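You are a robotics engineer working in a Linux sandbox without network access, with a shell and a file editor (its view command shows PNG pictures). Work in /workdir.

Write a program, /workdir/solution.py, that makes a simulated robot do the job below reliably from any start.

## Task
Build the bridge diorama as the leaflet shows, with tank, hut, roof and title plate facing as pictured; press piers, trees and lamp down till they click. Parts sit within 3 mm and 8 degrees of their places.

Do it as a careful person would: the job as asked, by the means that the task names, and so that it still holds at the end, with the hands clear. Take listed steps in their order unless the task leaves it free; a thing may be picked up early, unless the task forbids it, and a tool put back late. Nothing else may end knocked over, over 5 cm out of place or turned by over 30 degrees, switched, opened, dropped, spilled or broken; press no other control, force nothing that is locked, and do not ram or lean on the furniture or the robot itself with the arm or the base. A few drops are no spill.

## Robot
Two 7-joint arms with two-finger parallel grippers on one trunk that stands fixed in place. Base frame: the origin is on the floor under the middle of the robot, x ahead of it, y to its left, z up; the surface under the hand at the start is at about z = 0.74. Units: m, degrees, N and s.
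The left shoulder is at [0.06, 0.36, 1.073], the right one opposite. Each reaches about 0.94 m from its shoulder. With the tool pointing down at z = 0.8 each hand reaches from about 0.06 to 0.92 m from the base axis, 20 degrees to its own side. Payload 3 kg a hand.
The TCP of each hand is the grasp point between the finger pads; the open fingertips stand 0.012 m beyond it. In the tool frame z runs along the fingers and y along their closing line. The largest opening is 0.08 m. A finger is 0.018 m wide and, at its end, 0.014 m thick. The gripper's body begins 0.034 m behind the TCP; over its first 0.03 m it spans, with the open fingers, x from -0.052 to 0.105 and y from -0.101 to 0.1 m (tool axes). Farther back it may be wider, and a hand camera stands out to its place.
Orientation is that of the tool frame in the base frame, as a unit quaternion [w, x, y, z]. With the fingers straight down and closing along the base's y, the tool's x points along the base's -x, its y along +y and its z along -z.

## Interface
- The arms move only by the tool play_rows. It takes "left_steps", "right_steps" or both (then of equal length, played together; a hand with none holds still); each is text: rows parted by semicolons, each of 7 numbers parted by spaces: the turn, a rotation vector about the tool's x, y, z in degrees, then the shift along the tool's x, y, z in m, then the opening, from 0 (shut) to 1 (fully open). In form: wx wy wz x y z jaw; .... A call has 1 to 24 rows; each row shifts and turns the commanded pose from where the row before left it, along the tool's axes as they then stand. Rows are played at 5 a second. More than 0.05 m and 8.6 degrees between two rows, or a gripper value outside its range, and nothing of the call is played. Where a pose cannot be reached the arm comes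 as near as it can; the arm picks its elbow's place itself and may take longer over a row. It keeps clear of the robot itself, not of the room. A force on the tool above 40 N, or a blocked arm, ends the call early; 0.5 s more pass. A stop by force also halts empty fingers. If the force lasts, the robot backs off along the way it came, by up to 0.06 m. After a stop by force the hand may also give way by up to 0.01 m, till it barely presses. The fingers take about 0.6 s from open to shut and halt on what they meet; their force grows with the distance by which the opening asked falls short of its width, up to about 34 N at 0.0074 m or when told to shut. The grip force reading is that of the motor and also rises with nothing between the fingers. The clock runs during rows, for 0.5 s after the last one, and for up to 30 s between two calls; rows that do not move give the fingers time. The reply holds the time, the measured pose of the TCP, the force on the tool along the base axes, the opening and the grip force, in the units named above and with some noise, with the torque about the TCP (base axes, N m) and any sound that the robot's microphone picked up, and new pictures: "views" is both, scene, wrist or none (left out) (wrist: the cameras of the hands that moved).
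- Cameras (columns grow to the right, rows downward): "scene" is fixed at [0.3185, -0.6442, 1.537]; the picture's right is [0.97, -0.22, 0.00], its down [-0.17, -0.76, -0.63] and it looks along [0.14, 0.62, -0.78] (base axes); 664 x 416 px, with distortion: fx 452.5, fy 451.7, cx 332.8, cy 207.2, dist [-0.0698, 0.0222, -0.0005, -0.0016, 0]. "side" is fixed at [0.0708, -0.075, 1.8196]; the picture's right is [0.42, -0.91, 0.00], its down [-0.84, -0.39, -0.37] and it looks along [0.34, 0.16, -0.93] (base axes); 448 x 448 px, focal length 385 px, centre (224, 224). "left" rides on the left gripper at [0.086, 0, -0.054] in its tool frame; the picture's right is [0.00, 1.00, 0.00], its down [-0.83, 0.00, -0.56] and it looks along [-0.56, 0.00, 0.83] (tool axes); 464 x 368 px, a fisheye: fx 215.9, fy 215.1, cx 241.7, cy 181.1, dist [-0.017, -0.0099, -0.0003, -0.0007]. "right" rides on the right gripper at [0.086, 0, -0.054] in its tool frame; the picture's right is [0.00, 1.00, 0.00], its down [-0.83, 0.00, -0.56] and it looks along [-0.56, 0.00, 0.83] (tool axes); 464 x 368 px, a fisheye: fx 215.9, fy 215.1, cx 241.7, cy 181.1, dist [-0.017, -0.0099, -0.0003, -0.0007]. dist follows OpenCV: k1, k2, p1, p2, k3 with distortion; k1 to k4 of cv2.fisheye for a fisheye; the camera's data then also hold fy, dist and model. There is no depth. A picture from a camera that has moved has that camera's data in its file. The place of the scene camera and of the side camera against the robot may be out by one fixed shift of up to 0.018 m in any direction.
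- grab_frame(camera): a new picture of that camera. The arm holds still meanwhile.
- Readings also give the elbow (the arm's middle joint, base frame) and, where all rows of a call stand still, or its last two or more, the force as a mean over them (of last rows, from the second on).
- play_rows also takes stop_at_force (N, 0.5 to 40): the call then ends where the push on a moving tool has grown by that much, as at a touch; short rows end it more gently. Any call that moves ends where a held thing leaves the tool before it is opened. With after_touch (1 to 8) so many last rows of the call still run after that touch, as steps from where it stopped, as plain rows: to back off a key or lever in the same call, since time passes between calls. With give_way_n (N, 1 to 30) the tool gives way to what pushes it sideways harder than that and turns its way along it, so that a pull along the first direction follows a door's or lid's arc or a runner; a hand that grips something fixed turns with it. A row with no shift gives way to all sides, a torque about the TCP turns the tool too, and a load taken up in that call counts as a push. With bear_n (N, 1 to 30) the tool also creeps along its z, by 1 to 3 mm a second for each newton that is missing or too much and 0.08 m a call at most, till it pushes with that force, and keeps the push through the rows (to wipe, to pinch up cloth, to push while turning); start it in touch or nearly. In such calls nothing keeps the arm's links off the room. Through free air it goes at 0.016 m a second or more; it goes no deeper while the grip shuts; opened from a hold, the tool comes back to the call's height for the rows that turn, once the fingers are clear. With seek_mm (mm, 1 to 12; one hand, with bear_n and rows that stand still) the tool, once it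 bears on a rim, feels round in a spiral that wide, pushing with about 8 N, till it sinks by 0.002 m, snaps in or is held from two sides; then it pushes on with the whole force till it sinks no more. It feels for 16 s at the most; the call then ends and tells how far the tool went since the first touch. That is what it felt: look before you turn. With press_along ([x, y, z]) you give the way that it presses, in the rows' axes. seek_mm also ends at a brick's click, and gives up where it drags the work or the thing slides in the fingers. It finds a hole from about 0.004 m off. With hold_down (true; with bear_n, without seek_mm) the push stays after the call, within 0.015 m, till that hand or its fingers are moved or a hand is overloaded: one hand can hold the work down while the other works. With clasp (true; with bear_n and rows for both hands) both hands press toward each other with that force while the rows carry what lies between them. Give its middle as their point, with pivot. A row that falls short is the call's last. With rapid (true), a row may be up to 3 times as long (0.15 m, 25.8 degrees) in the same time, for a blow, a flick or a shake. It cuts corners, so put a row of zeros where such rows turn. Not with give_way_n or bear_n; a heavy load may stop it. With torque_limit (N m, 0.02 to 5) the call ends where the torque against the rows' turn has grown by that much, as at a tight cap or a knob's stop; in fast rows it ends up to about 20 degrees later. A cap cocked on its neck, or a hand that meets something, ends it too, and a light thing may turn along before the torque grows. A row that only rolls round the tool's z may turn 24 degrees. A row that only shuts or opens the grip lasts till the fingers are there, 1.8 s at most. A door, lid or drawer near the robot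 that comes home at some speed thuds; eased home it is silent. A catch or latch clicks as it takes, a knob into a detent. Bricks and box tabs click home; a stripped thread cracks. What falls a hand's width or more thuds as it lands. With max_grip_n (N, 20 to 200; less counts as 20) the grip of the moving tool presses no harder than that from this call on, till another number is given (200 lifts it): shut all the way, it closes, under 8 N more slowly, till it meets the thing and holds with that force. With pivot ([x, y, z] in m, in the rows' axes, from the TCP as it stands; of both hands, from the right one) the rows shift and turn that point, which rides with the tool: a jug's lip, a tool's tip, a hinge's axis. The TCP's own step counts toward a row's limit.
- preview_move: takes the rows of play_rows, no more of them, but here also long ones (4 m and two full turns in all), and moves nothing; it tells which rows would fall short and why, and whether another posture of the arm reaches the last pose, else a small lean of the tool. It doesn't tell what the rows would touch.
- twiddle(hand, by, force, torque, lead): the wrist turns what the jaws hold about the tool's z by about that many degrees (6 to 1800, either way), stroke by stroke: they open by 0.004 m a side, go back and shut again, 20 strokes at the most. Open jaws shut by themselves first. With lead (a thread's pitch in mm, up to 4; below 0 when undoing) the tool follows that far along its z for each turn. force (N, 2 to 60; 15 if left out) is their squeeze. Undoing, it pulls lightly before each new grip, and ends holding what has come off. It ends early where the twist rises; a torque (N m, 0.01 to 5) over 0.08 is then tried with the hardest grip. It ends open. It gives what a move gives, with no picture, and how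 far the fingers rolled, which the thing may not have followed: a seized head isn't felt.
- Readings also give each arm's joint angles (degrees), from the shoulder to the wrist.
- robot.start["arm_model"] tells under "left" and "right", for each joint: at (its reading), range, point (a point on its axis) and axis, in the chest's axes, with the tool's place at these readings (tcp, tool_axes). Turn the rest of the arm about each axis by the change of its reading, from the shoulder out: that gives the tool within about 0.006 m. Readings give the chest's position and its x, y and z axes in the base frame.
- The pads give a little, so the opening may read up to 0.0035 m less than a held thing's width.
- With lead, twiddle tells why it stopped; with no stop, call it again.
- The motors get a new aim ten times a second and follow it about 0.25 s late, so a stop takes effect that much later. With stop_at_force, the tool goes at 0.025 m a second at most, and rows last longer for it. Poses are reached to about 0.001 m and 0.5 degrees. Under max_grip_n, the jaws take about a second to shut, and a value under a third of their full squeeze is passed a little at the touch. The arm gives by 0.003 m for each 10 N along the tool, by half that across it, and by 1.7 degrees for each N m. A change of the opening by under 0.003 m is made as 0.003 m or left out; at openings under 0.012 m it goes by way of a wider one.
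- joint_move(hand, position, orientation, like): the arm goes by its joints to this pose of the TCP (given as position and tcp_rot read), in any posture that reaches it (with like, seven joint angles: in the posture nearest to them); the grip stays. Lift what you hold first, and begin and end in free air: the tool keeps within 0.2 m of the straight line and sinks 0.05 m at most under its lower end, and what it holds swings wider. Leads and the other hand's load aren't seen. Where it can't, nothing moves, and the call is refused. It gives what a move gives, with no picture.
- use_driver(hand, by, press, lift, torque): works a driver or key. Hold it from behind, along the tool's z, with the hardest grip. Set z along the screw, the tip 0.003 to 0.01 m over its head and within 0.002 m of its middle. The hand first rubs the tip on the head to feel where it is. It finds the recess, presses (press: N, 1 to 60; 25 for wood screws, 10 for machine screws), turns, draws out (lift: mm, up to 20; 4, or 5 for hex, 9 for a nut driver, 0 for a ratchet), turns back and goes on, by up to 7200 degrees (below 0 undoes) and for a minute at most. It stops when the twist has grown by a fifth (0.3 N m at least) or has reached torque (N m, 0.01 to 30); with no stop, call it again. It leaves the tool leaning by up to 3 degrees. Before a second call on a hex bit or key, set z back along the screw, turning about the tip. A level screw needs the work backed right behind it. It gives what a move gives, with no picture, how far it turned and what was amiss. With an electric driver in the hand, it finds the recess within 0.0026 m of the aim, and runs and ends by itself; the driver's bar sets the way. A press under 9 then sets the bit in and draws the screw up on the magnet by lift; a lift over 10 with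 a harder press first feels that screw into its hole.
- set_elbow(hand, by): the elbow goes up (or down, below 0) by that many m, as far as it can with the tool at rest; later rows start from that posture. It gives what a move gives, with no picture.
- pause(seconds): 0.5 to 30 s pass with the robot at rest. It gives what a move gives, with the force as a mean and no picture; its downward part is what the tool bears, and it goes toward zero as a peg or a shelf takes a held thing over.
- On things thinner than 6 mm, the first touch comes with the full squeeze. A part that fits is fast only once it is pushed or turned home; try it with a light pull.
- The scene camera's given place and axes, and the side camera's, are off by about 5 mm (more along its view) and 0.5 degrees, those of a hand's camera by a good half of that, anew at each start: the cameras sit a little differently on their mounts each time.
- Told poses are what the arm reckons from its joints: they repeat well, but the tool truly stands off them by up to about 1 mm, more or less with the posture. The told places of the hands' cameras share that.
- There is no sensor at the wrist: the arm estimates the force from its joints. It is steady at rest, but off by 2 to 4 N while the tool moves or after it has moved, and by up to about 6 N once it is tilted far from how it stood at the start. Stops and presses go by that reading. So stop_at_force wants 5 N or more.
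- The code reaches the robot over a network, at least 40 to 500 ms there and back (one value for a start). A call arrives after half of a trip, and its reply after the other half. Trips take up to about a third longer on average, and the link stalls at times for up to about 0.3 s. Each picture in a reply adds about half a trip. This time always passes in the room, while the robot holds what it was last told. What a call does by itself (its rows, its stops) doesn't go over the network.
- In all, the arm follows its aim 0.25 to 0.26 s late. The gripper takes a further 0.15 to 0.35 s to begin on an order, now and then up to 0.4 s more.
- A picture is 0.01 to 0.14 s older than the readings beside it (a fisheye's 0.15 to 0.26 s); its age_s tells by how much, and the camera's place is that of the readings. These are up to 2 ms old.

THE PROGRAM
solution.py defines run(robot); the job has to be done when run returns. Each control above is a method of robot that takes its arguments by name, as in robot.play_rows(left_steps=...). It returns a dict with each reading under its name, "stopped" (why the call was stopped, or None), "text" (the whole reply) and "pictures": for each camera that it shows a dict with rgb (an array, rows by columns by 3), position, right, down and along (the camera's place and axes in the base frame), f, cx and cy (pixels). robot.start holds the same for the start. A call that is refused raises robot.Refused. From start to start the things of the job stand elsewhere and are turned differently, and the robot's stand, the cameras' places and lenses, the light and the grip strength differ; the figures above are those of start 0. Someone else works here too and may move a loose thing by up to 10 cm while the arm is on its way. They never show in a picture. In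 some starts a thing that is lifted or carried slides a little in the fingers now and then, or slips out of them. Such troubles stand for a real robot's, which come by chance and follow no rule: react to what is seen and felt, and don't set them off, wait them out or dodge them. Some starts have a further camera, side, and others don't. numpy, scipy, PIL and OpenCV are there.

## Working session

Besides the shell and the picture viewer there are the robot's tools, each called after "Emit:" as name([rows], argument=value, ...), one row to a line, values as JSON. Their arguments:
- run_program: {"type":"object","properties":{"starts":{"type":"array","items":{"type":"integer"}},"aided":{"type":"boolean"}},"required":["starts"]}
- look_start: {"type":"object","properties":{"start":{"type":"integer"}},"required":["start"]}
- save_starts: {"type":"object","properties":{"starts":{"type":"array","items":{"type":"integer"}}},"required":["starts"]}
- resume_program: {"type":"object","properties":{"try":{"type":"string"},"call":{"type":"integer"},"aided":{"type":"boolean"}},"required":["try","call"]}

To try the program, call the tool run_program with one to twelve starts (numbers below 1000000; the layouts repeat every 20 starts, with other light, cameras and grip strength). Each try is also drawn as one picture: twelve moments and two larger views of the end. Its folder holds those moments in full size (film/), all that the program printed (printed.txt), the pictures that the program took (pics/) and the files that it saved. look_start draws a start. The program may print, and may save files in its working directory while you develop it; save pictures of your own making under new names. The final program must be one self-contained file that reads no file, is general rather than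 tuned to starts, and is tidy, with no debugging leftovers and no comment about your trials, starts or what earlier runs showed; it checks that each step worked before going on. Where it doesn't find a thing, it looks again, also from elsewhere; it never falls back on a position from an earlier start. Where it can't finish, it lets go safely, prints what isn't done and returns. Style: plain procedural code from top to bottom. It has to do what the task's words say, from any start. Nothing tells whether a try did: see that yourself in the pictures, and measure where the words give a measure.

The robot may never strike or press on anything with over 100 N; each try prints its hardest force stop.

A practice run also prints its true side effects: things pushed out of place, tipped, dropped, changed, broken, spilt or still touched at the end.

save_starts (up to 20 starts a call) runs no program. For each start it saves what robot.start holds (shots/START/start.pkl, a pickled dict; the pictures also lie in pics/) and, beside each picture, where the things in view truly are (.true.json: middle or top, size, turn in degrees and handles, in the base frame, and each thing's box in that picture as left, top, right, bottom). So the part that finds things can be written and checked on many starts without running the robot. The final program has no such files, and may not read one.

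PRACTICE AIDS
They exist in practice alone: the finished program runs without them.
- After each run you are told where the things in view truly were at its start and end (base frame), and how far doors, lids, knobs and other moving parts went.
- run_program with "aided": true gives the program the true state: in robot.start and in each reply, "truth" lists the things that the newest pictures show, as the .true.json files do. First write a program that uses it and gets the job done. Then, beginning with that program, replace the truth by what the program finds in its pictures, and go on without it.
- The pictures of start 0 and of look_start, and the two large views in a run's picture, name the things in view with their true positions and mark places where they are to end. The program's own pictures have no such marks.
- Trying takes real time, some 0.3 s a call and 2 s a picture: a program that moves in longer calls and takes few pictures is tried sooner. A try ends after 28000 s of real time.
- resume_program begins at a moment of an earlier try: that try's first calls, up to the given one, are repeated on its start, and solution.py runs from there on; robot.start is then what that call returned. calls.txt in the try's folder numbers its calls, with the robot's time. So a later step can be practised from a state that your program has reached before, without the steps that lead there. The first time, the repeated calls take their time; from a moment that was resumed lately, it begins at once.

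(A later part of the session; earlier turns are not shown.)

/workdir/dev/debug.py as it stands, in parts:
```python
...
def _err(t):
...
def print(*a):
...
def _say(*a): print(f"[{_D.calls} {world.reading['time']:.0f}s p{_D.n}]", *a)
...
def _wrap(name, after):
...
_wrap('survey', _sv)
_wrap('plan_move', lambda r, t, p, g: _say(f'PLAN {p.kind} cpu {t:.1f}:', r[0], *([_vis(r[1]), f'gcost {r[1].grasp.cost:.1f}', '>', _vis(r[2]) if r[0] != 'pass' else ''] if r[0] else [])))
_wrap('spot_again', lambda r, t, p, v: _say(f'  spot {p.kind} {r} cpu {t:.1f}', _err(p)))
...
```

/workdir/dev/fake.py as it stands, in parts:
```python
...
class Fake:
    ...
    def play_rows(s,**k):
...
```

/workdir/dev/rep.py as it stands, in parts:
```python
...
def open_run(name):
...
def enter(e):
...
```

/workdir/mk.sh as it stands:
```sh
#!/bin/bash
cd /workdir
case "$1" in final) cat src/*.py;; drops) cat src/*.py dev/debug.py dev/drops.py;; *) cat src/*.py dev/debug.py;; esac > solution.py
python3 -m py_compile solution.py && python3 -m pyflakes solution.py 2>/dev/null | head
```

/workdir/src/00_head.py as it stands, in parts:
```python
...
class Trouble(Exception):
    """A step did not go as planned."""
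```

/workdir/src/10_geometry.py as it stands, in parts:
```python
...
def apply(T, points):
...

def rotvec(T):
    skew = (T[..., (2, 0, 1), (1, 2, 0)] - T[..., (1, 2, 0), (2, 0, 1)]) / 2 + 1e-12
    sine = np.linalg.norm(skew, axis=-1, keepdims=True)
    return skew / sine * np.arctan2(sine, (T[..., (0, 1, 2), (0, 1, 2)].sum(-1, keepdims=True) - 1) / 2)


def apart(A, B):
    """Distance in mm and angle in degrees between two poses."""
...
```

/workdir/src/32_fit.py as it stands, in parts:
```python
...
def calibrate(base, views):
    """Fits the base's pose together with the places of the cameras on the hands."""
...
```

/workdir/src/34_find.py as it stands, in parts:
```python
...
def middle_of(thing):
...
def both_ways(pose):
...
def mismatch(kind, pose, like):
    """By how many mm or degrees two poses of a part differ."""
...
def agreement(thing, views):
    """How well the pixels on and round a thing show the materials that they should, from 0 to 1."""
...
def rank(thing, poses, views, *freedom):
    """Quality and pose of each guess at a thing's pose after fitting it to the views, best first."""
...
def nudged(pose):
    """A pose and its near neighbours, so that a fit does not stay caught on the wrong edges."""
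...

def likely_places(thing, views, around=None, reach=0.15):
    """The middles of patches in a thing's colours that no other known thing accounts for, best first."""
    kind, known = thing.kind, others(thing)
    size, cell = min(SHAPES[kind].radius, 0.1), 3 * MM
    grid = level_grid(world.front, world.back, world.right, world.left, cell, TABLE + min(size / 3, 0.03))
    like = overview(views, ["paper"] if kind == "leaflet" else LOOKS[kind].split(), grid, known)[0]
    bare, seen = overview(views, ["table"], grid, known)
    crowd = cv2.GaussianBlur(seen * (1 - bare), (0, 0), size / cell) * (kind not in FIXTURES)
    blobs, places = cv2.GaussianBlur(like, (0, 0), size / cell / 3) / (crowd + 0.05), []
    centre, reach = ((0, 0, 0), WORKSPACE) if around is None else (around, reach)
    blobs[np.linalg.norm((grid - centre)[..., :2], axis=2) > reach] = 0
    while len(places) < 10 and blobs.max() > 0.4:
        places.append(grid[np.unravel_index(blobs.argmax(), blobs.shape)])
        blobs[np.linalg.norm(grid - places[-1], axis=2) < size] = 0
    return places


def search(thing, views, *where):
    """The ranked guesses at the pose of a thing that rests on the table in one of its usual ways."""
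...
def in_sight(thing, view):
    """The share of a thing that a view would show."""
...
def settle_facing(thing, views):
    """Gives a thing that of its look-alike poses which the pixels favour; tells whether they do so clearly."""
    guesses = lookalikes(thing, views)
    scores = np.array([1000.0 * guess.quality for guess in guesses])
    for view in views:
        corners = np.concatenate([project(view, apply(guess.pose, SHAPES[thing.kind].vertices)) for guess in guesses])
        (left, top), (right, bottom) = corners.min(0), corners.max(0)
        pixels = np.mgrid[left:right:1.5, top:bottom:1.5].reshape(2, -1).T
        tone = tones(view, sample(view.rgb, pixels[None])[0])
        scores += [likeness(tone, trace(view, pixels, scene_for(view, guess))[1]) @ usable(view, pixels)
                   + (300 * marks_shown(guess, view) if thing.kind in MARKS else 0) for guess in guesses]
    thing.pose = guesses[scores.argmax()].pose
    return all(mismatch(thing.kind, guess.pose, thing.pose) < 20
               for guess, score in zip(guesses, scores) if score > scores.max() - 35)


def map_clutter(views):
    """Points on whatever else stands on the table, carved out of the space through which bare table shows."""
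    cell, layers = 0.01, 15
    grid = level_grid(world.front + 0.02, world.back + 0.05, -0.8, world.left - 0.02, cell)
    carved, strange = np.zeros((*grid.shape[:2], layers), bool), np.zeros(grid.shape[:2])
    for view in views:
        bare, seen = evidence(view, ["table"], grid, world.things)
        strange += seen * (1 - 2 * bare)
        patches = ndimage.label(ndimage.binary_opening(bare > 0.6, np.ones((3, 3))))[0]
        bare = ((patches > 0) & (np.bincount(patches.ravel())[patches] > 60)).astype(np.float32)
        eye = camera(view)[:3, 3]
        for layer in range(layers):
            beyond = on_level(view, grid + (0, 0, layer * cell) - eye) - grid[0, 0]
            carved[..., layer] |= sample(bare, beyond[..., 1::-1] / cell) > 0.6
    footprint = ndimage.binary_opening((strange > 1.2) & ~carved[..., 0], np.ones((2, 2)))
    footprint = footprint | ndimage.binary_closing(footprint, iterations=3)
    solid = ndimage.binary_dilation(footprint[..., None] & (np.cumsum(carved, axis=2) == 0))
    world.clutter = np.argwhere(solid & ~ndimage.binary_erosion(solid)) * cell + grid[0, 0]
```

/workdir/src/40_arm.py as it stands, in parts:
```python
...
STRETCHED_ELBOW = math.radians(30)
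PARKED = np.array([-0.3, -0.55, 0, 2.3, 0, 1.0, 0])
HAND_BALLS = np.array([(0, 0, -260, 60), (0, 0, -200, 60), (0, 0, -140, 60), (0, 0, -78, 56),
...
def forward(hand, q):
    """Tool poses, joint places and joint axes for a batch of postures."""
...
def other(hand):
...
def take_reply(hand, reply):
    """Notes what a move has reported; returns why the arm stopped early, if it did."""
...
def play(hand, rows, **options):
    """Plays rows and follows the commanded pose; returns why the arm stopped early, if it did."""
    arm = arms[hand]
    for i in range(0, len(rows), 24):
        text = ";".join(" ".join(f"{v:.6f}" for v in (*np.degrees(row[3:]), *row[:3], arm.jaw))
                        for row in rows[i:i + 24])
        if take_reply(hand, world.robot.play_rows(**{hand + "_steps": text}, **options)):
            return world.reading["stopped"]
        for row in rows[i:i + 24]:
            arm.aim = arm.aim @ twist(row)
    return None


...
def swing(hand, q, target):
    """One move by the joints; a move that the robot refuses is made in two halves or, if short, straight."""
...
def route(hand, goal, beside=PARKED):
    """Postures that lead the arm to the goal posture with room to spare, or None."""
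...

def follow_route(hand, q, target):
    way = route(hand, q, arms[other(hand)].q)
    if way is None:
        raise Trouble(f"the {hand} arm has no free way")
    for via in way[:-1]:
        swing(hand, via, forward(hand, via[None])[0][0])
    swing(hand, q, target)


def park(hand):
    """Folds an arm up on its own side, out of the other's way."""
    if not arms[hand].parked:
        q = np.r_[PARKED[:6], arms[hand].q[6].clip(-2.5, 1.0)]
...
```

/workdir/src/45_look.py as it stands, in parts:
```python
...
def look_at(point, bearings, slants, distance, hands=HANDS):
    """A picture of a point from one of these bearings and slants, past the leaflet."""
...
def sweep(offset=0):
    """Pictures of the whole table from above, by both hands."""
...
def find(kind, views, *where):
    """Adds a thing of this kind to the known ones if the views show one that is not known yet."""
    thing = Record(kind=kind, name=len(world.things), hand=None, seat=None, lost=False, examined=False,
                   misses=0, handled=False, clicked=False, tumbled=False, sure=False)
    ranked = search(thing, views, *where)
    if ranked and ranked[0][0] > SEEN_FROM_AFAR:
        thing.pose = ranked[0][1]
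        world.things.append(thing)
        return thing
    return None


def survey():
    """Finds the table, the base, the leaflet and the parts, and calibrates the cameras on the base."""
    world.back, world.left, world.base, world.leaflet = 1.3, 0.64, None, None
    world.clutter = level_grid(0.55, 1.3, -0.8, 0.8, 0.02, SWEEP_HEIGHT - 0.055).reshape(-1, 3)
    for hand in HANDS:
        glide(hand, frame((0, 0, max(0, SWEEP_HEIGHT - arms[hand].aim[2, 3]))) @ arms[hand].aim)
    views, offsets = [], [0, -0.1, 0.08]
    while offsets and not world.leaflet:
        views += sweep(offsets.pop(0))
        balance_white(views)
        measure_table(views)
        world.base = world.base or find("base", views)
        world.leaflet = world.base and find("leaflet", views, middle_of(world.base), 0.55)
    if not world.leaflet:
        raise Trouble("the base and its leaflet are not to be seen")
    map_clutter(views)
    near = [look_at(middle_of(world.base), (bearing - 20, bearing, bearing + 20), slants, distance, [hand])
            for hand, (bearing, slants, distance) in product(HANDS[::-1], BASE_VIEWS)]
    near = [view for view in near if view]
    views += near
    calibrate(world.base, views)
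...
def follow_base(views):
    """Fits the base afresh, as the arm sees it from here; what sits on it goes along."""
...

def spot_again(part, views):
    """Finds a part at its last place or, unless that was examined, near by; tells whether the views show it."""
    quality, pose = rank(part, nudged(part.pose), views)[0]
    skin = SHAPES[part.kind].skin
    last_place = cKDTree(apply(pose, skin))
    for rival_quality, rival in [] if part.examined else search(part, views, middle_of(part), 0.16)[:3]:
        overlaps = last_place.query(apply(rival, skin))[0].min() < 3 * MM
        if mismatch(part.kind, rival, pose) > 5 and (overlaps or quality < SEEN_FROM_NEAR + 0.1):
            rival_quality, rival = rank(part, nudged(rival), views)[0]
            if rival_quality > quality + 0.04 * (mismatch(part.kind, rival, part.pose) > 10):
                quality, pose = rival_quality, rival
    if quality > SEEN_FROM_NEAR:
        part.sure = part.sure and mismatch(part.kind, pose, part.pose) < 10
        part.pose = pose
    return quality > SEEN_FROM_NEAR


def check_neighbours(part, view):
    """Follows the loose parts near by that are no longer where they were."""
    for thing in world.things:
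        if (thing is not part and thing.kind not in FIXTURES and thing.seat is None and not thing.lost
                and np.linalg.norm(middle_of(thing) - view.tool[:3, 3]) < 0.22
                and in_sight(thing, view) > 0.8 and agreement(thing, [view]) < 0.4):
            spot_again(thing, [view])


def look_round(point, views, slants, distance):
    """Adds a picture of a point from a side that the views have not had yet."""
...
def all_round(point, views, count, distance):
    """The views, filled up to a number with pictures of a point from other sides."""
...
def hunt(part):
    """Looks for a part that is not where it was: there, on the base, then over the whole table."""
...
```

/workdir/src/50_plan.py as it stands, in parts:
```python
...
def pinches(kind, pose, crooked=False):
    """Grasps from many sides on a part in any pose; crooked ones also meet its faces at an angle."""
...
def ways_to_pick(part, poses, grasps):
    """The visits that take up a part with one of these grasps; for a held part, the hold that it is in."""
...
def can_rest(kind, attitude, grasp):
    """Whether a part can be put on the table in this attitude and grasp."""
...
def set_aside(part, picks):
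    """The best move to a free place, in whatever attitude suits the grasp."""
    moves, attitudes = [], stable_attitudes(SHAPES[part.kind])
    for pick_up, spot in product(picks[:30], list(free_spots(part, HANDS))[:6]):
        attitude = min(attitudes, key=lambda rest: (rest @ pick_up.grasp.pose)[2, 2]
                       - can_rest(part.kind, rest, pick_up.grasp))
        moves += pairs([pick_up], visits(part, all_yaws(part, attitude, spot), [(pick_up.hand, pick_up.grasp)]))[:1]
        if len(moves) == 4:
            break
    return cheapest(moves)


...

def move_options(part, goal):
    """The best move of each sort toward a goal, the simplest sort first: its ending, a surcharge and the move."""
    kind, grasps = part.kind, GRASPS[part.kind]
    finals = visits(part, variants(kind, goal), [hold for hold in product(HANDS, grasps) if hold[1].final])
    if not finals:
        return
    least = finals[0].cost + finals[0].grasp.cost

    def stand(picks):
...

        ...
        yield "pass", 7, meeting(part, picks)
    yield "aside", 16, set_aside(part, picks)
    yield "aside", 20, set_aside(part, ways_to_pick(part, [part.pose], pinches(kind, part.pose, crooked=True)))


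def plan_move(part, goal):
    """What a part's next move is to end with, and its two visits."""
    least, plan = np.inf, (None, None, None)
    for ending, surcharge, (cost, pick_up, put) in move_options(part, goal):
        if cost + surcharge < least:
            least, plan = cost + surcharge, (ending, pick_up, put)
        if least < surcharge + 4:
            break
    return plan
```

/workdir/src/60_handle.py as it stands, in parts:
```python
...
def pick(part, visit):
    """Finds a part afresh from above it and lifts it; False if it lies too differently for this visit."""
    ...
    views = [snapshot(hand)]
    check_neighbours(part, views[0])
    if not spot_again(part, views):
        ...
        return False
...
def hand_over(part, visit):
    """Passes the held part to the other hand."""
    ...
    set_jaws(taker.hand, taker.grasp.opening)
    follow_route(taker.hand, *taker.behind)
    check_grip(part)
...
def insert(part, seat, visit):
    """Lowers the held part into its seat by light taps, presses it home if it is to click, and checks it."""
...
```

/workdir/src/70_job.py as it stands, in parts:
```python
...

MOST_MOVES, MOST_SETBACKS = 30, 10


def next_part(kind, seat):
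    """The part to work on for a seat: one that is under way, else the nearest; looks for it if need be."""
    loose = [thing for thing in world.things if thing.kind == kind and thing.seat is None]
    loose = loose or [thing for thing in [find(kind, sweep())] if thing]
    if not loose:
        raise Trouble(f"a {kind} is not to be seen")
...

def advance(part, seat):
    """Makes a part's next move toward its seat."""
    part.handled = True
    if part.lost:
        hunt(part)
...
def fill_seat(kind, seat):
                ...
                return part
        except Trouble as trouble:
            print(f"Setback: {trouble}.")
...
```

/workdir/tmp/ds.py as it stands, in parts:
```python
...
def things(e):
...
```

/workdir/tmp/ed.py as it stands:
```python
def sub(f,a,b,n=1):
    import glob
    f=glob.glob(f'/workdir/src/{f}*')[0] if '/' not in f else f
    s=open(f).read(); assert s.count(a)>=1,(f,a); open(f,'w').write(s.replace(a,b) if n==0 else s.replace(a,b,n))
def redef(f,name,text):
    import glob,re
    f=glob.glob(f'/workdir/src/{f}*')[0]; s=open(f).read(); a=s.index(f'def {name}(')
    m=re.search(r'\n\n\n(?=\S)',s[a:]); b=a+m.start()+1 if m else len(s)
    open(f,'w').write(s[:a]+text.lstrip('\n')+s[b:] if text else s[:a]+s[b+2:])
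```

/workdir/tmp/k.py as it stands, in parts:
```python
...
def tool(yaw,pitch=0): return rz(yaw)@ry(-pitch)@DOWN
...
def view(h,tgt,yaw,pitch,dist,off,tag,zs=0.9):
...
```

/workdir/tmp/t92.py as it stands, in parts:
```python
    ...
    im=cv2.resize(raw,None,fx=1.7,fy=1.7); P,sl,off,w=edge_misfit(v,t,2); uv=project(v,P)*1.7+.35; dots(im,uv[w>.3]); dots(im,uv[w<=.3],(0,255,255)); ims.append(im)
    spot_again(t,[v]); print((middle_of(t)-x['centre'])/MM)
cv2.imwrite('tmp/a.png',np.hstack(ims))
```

```bash
cd /workdir && cp -r src src_bak5 && cat > tmp/e101.py <<'EOF'
exec(open('/workdir/tmp/ed.py').read())
# 1
redef('10','rotvec','''
def rotvec(T):
    skew = (T[..., (2, 0, 1), (1, 2, 0)] - T[..., (1, 2, 0), (2, 0, 1)]) / 2 + 1e-12
    sine = np.linalg.norm(skew, axis=-1, keepdims=True) + 1e-30
    return skew / sine * np.arctan2(sine, (T[..., (0, 1, 2), (0, 1, 2)].sum(-1, keepdims=True) - 1) / 2)
''')
# 2
sub('40','PARKED = np.array(','LONGEST_SWING = 1.4\nPARKED = np.array(')
redef('40','follow_route','''
def follow_route(hand, q, target):
    """Goes to a posture by swings that are short enough to keep to the planned way."""
    way = route(hand, q, arms[other(hand)].q)
    if way is None:
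        raise Trouble(f"the {hand} arm has no free way")
    vias = [via for start, end in zip([arms[hand].q] + way, way)
            for via in np.linspace(start, end, int(np.abs(end - start).max() / LONGEST_SWING) + 2)[1:]]
    for via in vias[:-1]:
        swing(hand, via, forward(hand, via[None])[0][0])
    swing(hand, q, target)
''')
# 11
sub('40','''        if take_reply(hand, world.robot.play_rows(**{hand + "_steps": text}, **options)):
            return world.reading["stopped"]
''','''        try:
            reply = world.robot.play_rows(**{hand + "_steps": text}, **options)
        except world.robot.Refused as refusal:
            raise Trouble(f"the {hand} arm refused a move") from refusal
        if take_reply(hand, reply):
            return reply["stopped"]
''')
# 7
sub('34','scores = np.array([1000.0 * guess.quality for guess in guesses])','scores = np.array([500.0 * len(views) * guess.quality for guess in guesses])')
# 3
s=open('src/34_find.py').read()
s+='''

def unclutter(part):
    """Forgets clutter that was mapped where a part turns out to lie."""
    distance = cKDTree(apply(part.pose, SHAPES[part.kind].skin)[:, :2]).query(world.clutter[:, :2])[0]
    if distance.min(initial=FAR) < 5 * MM:
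        world.clutter = world.clutter[distance > 25 * MM]
'''
open('src/34_find.py','w').write(s)
# 4
sub('45','''    if ranked and ranked[0][0] > SEEN_FROM_AFAR:
        thing.pose = ranked[0][1]
        world.things.append(thing)
        return thing
    return None
''','''    if ranked and ranked[0][0] > SEEN_FROM_AFAR * (0.75 if kind == "truss" else 1):
        thing.pose = ranked[0][1]
        world.things.append(thing)
        return thing
    return None


def look_for(kind, views):
    """Finds one more part of a kind, if need be by closer pictures of its likeliest places."""
    part = find(kind, views)
    for place in [] if part else likely_places(Record(kind=kind, name=None), views)[:3]:
        part = part or find(kind, all_round(place, [], 3, 0.24), place, 0.1)
    return part


def calibrate_on_base(views):
    """Adds near views of the base and calibrates the cameras on them; False if the base was moved meanwhile."""
    base = world.base
    near = [look_at(middle_of(base), (bearing - 20, bearing, bearing + 20), slants, distance, [hand])
            for hand, (bearing, slants, distance) in product(HANDS[::-1], BASE_VIEWS)]
    near = [view for view in near if view]
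    views += near
    calibrate(base, views)
    base.pose = rank(base, both_ways(base.pose), near)[0][1]
    calibrate(base, views)
    fits = [rank(base, [base.pose], [view])[0] for view in near]
    return all(quality > SEEN_FROM_AFAR and apart(pose, base.pose)[0] < 4 for quality, pose in fits)
''')
sub('45','''    map_clutter(views)
    near = [look_at(middle_of(world.base), (bearing - 20, bearing, bearing + 20), slants, distance, [hand])
            for hand, (bearing, slants, distance) in product(HANDS[::-1], BASE_VIEWS)]
    near = [view for view in near if view]
    views += near
    calibrate(world.base, views)
    world.base.pose = rank(world.base, both_ways(world.base.pose), near)[0][1]
    calibrate(world.base, views)
    missing''','''    map_clutter(views)
    for tries_left in (2, 1, 0):
        if calibrate_on_base(views) or not tries_left:
            break
        for arm in arms.values():
            arm.mount = arm.told_mount
        views = sweep()
        world.base.pose = next((pose for _, pose in search(world.base, views)), world.base.pose)
        map_clutter(views)
    missing''')
sub('45','''        views += sweep(offsets.pop(0))
    map_clutter(views)
''','''        views += sweep(offsets.pop(0))
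    for kind in missing:
        look_for(kind, views)
    map_clutter(views)
''')
# 8
redef('45','spot_again','''
def spot_again(part, views):
    """Finds a part at its last place or, unless that was examined, near by; tells whether the views show it."""
    def merit(fit):
        return fit[0] - 0.004 * min(10, mismatch(part.kind, fit[1], part.pose))

    quality, pose = max(rank(part, nudged(part.pose), views), key=merit)
    skin = SHAPES[part.kind].skin
    last_place = cKDTree(apply(pose, skin))
    for _, rival in [] if part.examined else search(part, views, middle_of(part), 0.16)[:3]:
        overlaps = last_place.query(apply(rival, skin))[0].min() < 3 * MM
        if mismatch(part.kind, rival, pose) > 5 and (overlaps or quality < SEEN_FROM_NEAR + 0.1):
            quality, pose = max([(quality, pose)] + rank(part, nudged(rival), views), key=merit)
    if quality > SEEN_FROM_NEAR:
        part.sure = part.sure and mismatch(part.kind, pose, part.pose) < 10
        part.pose = pose
    return quality > SEEN_FROM_NEAR
''')
# 6
redef('45','check_neighbours','''
def check_neighbours(part, view):
    """Follows the base and the loose parts near by that are no longer where they were."""
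    if in_sight(world.base, view) > 0.5 and agreement(world.base, [view]) < 0.4:
        follow_base([view])
    for thing in loose_parts():
        if (thing is not part and not thing.lost and np.linalg.norm(middle_of(thing) - view.tool[:3, 3]) < 0.22
                and in_sight(thing, view) > 0.8 and agreement(thing, [view]) < 0.4):
            spot_again(thing, [view])
''')
sub('34','def likely_places(','''def loose_parts():
    return [thing for thing in world.things if thing.kind not in FIXTURES and thing.seat is None]


def likely_places(''')
# 9
sub('50','''                       - can_rest(part.kind, rest, pick_up.grasp))''','''                       - can_rest(part.kind, rest, pick_up.grasp) - 0.5 * (rest[2, 2] > 0.99))''')
EOF
python3 tmp/e101.py && cat dev/rep.py && ls runs | tail -15 && cat tmp/t93.py
```

```text
# replay harness for debug runs
exec(open('/workdir/dev/off.py').read())
def open_run(name):
    d=pickle.load(open(f'/workdir/runs/{name}/dbg.pkl','rb')); set_up(Record(start=dict(d['start'],pictures=d['pics'])))
    for h in HANDS: arms[h].mount=d['arms'][h]['mount']; arms[h].white=d['arms'][h]['white']
    for k,v in d['world'].items(): setattr(world,k,v)
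    return d['log']
def enter(e):
    world.reading=e['reading']; p=dict(e['pic']); p['rgb']=cv2.imdecode(p['rgb'],1)
    v=make_view(e['hand'],p); v.e=e; import copy
    world.things=[Record(**{"tumbled":False,**copy.deepcopy(t)}) for t in e["things"]]
    for h in HANDS: arms[h].load=None
    for t in world.things:
        if t.hand: t.pose=v.tool@inv(getattr(t,'held',t.grasp.pose)); arms[t.hand].load=t
    if len(world.things)>1: world.base,world.leaflet=world.things[:2]
    return v
def truth_of(e,t):
    c=[x for x in e['truth'] if kind_of(x)==t.kind]
    return min(c,key=lambda x:np.linalg.norm(np.array(x['centre'])-middle_of(t))) if c else None
def caller(e): return '/'.join(x for x in e['stack'] if x not in('g','snapshot','call'))
def from_pics(run,name,gap=49.5):
    import json
    p=json.load(open(f'/workdir/runs/{run}/pics/{name}.json')); p['rgb']=cv2.imread(f'/workdir/runs/{run}/pics/{name}.png')[...,::-1]
    h=name.split('_')[1]; tool=told_camera(p)@inv(arms[h].told_mount)
    world.reading={h+'_position':tool[:3,3],h+'_finger_gap':gap*MM}
    return make_view(h,p)
021_start41
022_start42
022_start43
022_start44
022_start45
022_start46
022_start47
022_start48
022_start49
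022_start50
022_start51
023_start50
024_start50
025_start50
026_start50
exec(open('/workdir/dev/rep.py').read())
runs=sorted(glob.glob('runs/022_*')+glob.glob('runs/020_*')+glob.glob('runs/018_*')+glob.glob('runs/017_*'))[int(sys.argv[1])::2]
for run in runs:
    L=open_run(run[5:])
    n=next(i for i,e in enumerate(L) if 'survey' not in e['stack'] and len(e['things'])>5); near=[enter(e) for e in L[:n] if 'look_at' in e['stack']]; enter(L[n]); world.things=world.things[:2]
    o=[]
    for v in near:
        q,p=rank(world.base,[world.base.pose],[v])[0]; o.append((q,apart(p,world.base.pose)[0]))
    o=np.array(o); print(run[5:],len(near),'q',o[:,0].min().round(2),o[:,0].max().round(2),'d',o[:,1].max().round(1), o.T.round(2) if '49' in run else '')
```

```bash
cd /workdir && cat > tmp/e102.py <<'EOF'
exec(open('/workdir/tmp/ed.py').read())
sub('50','''    yield "aside", 16, set_aside(part, picks)
    yield "aside", 20, set_aside(part, ways_to_pick(part, [part.pose], pinches(kind, part.pose, crooked=True)))
''','''    yield from aside_options(part)
''')
sub('50','def move_options(','''def aside_options(part):
    """The best moves to a free place with a square pinch and with a crooked one."""
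    for surcharge, crooked in ((16, False), (20, True)):
        picks = ways_to_pick(part, [part.pose], pinches(part.kind, part.pose, crooked))
        yield "aside", surcharge, set_aside(part, picks)


def move_options(''')
redef('50','plan_move','''
def plan_move(part, goal):
    """What a part's next move is to end with, and its two visits; without a goal it is only moved aside."""
    least, plan = np.inf, (None, None, None)
    for ending, surcharge, (cost, pick_up, put) in aside_options(part) if goal is None else move_options(part, goal):
        if cost + surcharge < least:
            least, plan = cost + surcharge, (ending, pick_up, put)
        if least < surcharge + 4:
            break
    return plan
''')
sub('70','''    loose = [thing for thing in world.things if thing.kind == kind and thing.seat is None]
    loose = loose or [thing for thing in [find(kind, sweep())] if thing]
''','''    loose = [part for part in loose_parts() if part.kind == kind]
    loose = loose or [part for part in [look_for(kind, sweep())] if part]
''')
redef('70','advance','''
def make_room(part, seat):
    """Helps a part that cannot go on: puts it down, looks at it anew or clears a loose part out of its way."""
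    skin = SHAPES[part.kind].skin
    needed = cKDTree(np.r_[apply(part.pose, skin), apply(world.base.pose @ seat, skin)])
    room, name = min([(needed.query(apply(thing.pose, SHAPES[thing.kind].skin))[0].min(), thing.name)
                      for thing in loose_parts() if thing is not part], default=(FAR, None))
    if part.hand:
        advance(part, None)
    elif not part.examined or room > 0.04:
        part.lost = True
        raise Trouble(f"no hand can bring the {part.kind} to its place")
    elif world.things[name].lost:
        hunt(world.things[name])
    else:
        advance(world.things[name], None)


def advance(part, seat):
    """Makes a part's next move toward its seat or, without a seat, out of the way."""
    part.handled = True
    if part.lost:
        hunt(part)
    if not part.hand:
        unclutter(part)
    ending, pick_up, put = plan_move(part, None if seat is None else world.base.pose @ seat)
    if not ending and seat is None:
        raise Trouble(f"no hand can move the {part.kind} aside")
    if not ending:
        make_room(part, seat)
    elif not part.hand and not pick(part, pick_up):
        part.misses += 1
        part.lost = part.misses % 3 == 0
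    elif ending == "insert":
        insert(part, seat, put)
    elif ending == "pass":
        hand_over(part, put)
    else:
        lay(part, put, any_way=ending == "aside")
''')
sub('70','''            advance(part, seat)
            if part.seat is not None:
                return part
        except Trouble as trouble:''','''            held = next((thing for thing in loose_parts() if thing.hand), part)
            advance(held, seat if held is part else None)
            if part.seat is not None:
                return part
        except SETBACKS as trouble:''')
sub('70','except Trouble as trouble','except SETBACKS as trouble',0)
sub('70','MOST_MOVES, MOST_SETBACKS = 30, 10\n','MOST_MOVES, MOST_SETBACKS = 30, 10\n# A fit to pictures that show next to nothing of a thing fails with a numerical error.\nSETBACKS = (Trouble, ValueError, IndexError)\n')
EOF
python3 tmp/e102.py && cat dev/off.py && cat >> dev/debug.py <<'EOF'
_wrap('calibrate_on_base', lambda r, t, v: _say(f'  calibrated {r}', _err(world.base)))
_wrap('look_for', lambda r, t, k, v: _say(f'  look_for {k}', _err(r) if r else None))
_recover = recover
def recover():
    import sys
    if sys.exc_info()[0] not in (None, Trouble): print('EXC ' + _tb.format_exc())
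    _recover()
EOF
./mk.sh && cat > tmp/t101.py <<'EOF'
exec(open('/workdir/dev/rep.py').read())
# agreement of the base in pick / lay views
runs=sorted(glob.glob('runs/022_*'))[int(sys.argv[1])::2]
for run in runs:
    if not os.path.exists(run+'/dbg.pkl'): continue
    L=open_run(run[5:]); o=[]
    for e in L:
        if e['stack'][-3:].count('pick') or 'lay' in e['stack'][-4:]:
            v=enter(e); s=in_sight(world.base,v)
            if s>0.3: o.append((s,agreement(world.base,[v])))
    o=np.array(o); print(run[5:],len(o),'sight',o[:,0].round(2),'\n   agr',o[:,1].round(2))
EOF
export OMP_NUM_THREADS=1 OPENBLAS_NUM_THREADS=1; (python3 tmp/t101.py 0 > tmp/o0 2>&1 & python3 tmp/t101.py 1 > tmp/o1 2>&1; wait; cat tmp/o0 tmp/o1)
```

```text
# offline harness: exec sources, load dataset views
import sys,glob; sys.path[:0]=['/workdir','/workdir/tmp','/workdir/dev']
for f in sorted(glob.glob('/workdir/src/*.py')): exec(compile(open(f).read(),f,'exec'))
from ds import load,things as tthings,named
from mont import mont
import pickle,time
np.set_printoptions(precision=2,suppress=True,linewidth=200)
KIND={'diorama base':'base','bridge pier':'pier','bridge deck':'deck','bridge truss':'truss','forest green model':'tank','title plate':'plate','model tree':'tree'}
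def kind_of(x):
    n=x['name'].split()[-1]; n={'model':'tank'}.get(n,n)
    if x['name']=='diorama leaflet': return 'leaflet'
    return n if n in SHAPES and n!='leaflet' else None
def true_thing(x):
    k=kind_of(x); c=np.array(x['centre'])
    if x['tilt']>45:
        T=frame(c)@turn('z',x['yaw']+180)@turn('y',x['tilt'])@frame(-SHAPES[k].middle)
        if k=='pier': T[2,3]=TABLE+.010
        if k=='tree': T[2,3]=TABLE+.013
    else: T=on_table(c[0],c[1],x['yaw'])
    return Record(kind=k,name=k,pose=T,hand=None,truth=x)
def true_things(e): return [true_thing(x) for x in tthings(e) if kind_of(x) in SHAPES]
def open_start(s):
    d=load(s); set_up(Record(start=dict(d['start'],pictures=d['pics']))); vs=[]
    for e in d['log']:
        world.reading=e['reading']; v=make_view(e['hand'],e['pic']); v.tag=e['tag']; v.e=e; vs.append(v)
    return vs
def crop(v,tgt,half,n=400):
    p=camera(v)[:3,3]; d=np.array(tgt)-p; L=np.linalg.norm(d); d/=L
    r=unit(np.cross(d,camera(v)[:3,1]*-1)); u=np.cross(d,r)
    g=(np.arange(n)-n/2+.5)/(n/2)*half
    uv=project(v,np.array(tgt)+g[None,:,None]*r+g[:,None,None]*u).astype(np.float32)
    im=cv2.remap(v.rgb[...,::-1].copy(),uv,None,cv2.INTER_CUBIC)
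    im=np.clip(255*(im.clip(0)/255)**.7,0,255).astype(np.uint8)
    def to(P):
        Q=P-p; return np.c_[Q@r,Q@u]/(Q@d)[:,None]*L/half*n/2+n/2-.5
    return im,to
def dots(im,xy,col=(255,0,255),s=2):
    for x,y in np.round(xy).astype(int):
        if 0<=x<im.shape[1] and 0<=y<im.shape[0]: im[y:y+s,x:x+s]=col
GRID=np.stack(np.meshgrid(np.arange(464.),np.arange(368.)),-1)
def whiten(vs):
    for h in HANDS:
        px=[]
        for v in vs:
            if v.hand==h and v.tag=='survey':
                uv=GRID[::4,::4].reshape(-1,2); P=on_level(v,rays(v,uv)); ok=usable(v,uv)&(P[:,0]>.42)&(P[:,0]<.7)&(abs(P[:,1])<.55)
                px.append(v.rgb[::4,::4].reshape(-1,3)[ok])
        px=np.concatenate(px); arms[h].white=np.median(px,0)
        for _ in range(2):
            t=tones(Record(hand=h),px); arms[h].white=px[(np.hypot(t[0],t[1])<.015)&(t[2]>-.4)].mean(0)
def set_world(e):
    world.things=true_things(e)
    for i,t in enumerate(world.things): t.name=t.kind+str(i)
    return world.things
def show(v,t,half=None,n=400):
    sh=SHAPES[t.kind]; im,to=crop(v,apply(t.pose,sh.middle),half or sh.radius*1.1,n)
    P,sl,off,w=edge_misfit(v,t,2)
    if len(P): dots(im,to(P[w>.3]),(255,0,255)); dots(im,to(P[w<=.3]),(0,255,255))
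    return im
Traceback (most recent call last):
  File "/workdir/tmp/t101.py", line 5, in <module>
    if not os.path.exists(run+'/dbg.pkl'): continue
           ^^
NameError: name 'os' is not defined. Did you forget to import 'os'?
Traceback (most recent call last):
  File "/workdir/tmp/t101.py", line 5, in <module>
    if not os.path.exists(run+'/dbg.pkl'): continue
           ^^
NameError: name 'os' is not defined. Did you forget to import 'os'?
```

```bash
cd /workdir && sed -i '1a import os' tmp/t101.py && export OMP_NUM_THREADS=1 OPENBLAS_NUM_THREADS=1; (python3 tmp/t101.py 0 > tmp/o0 2>&1 & python3 tmp/t101.py 1 > tmp/o1 2>&1; wait; cat tmp/o0 tmp/o1)
```

```text
022_start42 12 sight [0.54 1.   0.46 0.54 0.74 0.48 0.8  0.5  0.64 0.52 0.51 0.65] 
   agr [0.91 0.77 0.7  0.72 0.79 0.84 0.81 0.88 0.92 0.77 0.78 0.85]
022_start44 16 sight [0.68 0.34 0.5  0.46 0.48 0.88 0.66 0.36 0.54 0.52 0.39 0.32 0.86 0.31 0.9  0.31] 
   agr [0.8  0.78 0.74 0.83 0.85 0.71 0.77 0.84 0.8  0.77 0.89 0.83 0.86 0.92 0.85 0.92]
022_start46 8 sight [0.7  0.51 0.35 0.69 0.62 0.78 0.38 0.38] 
   agr [0.66 0.88 0.94 0.83 0.81 0.82 0.89 0.92]
022_start48 7 sight [0.56 0.64 0.5  0.84 0.45 0.32 0.8 ] 
   agr [0.69 0.77 0.76 0.61 0.74 0.75 0.78]
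022_start50 11 sight [0.48 0.39 0.4  0.51 0.39 0.48 0.42 0.39 0.36 0.5  0.5 ] 
   agr [0.77 0.86 0.86 0.78 0.86 0.87 0.92 0.65 0.63 0.68 0.65]
022_start43 2 sight [1.   0.59] 
   agr [0.84 0.68]
022_start45 5 sight [0.68 0.42 0.35 0.35 0.35] 
   agr [0.71 0.78 0.8  0.64 0.83]
022_start47 12 sight [0.57 0.41 0.39 0.4  0.49 0.46 0.35 0.35 0.48 0.41 0.69 0.38] 
   agr [0.7  0.84 0.8  0.81 0.77 0.81 0.73 0.74 0.86 0.89 0.88 0.81]
022_start49 20 sight [0.8  0.8  0.48 0.91 0.49 0.46 0.32 0.45 0.35 0.34 0.35 0.35 0.44 0.39 0.38 0.42 0.46 0.38 0.42 0.44] 
   agr [0.32 0.31 0.27 0.78 0.81 0.79 0.81 0.93 0.84 0.78 0.86 0.88 0.81 0.9  0.8  0.72 0.73 0.78 0.79 0.84]
022_start51 7 sight [0.89 0.86 0.98 0.99 0.46 0.4  0.44] 
   agr [0.79 0.76 0.77 0.84 0.77 0.79 0.73]
```

```bash
cd /workdir && sed -i 's/in_sight(world.base, view) > 0.5 and agreement(world.base, \[view\]) < 0.4/in_sight(world.base, view) > 0.4 and agreement(world.base, [view]) < 0.5/' src/45_look.py && ./mk.sh
```

```text
(no output)
```

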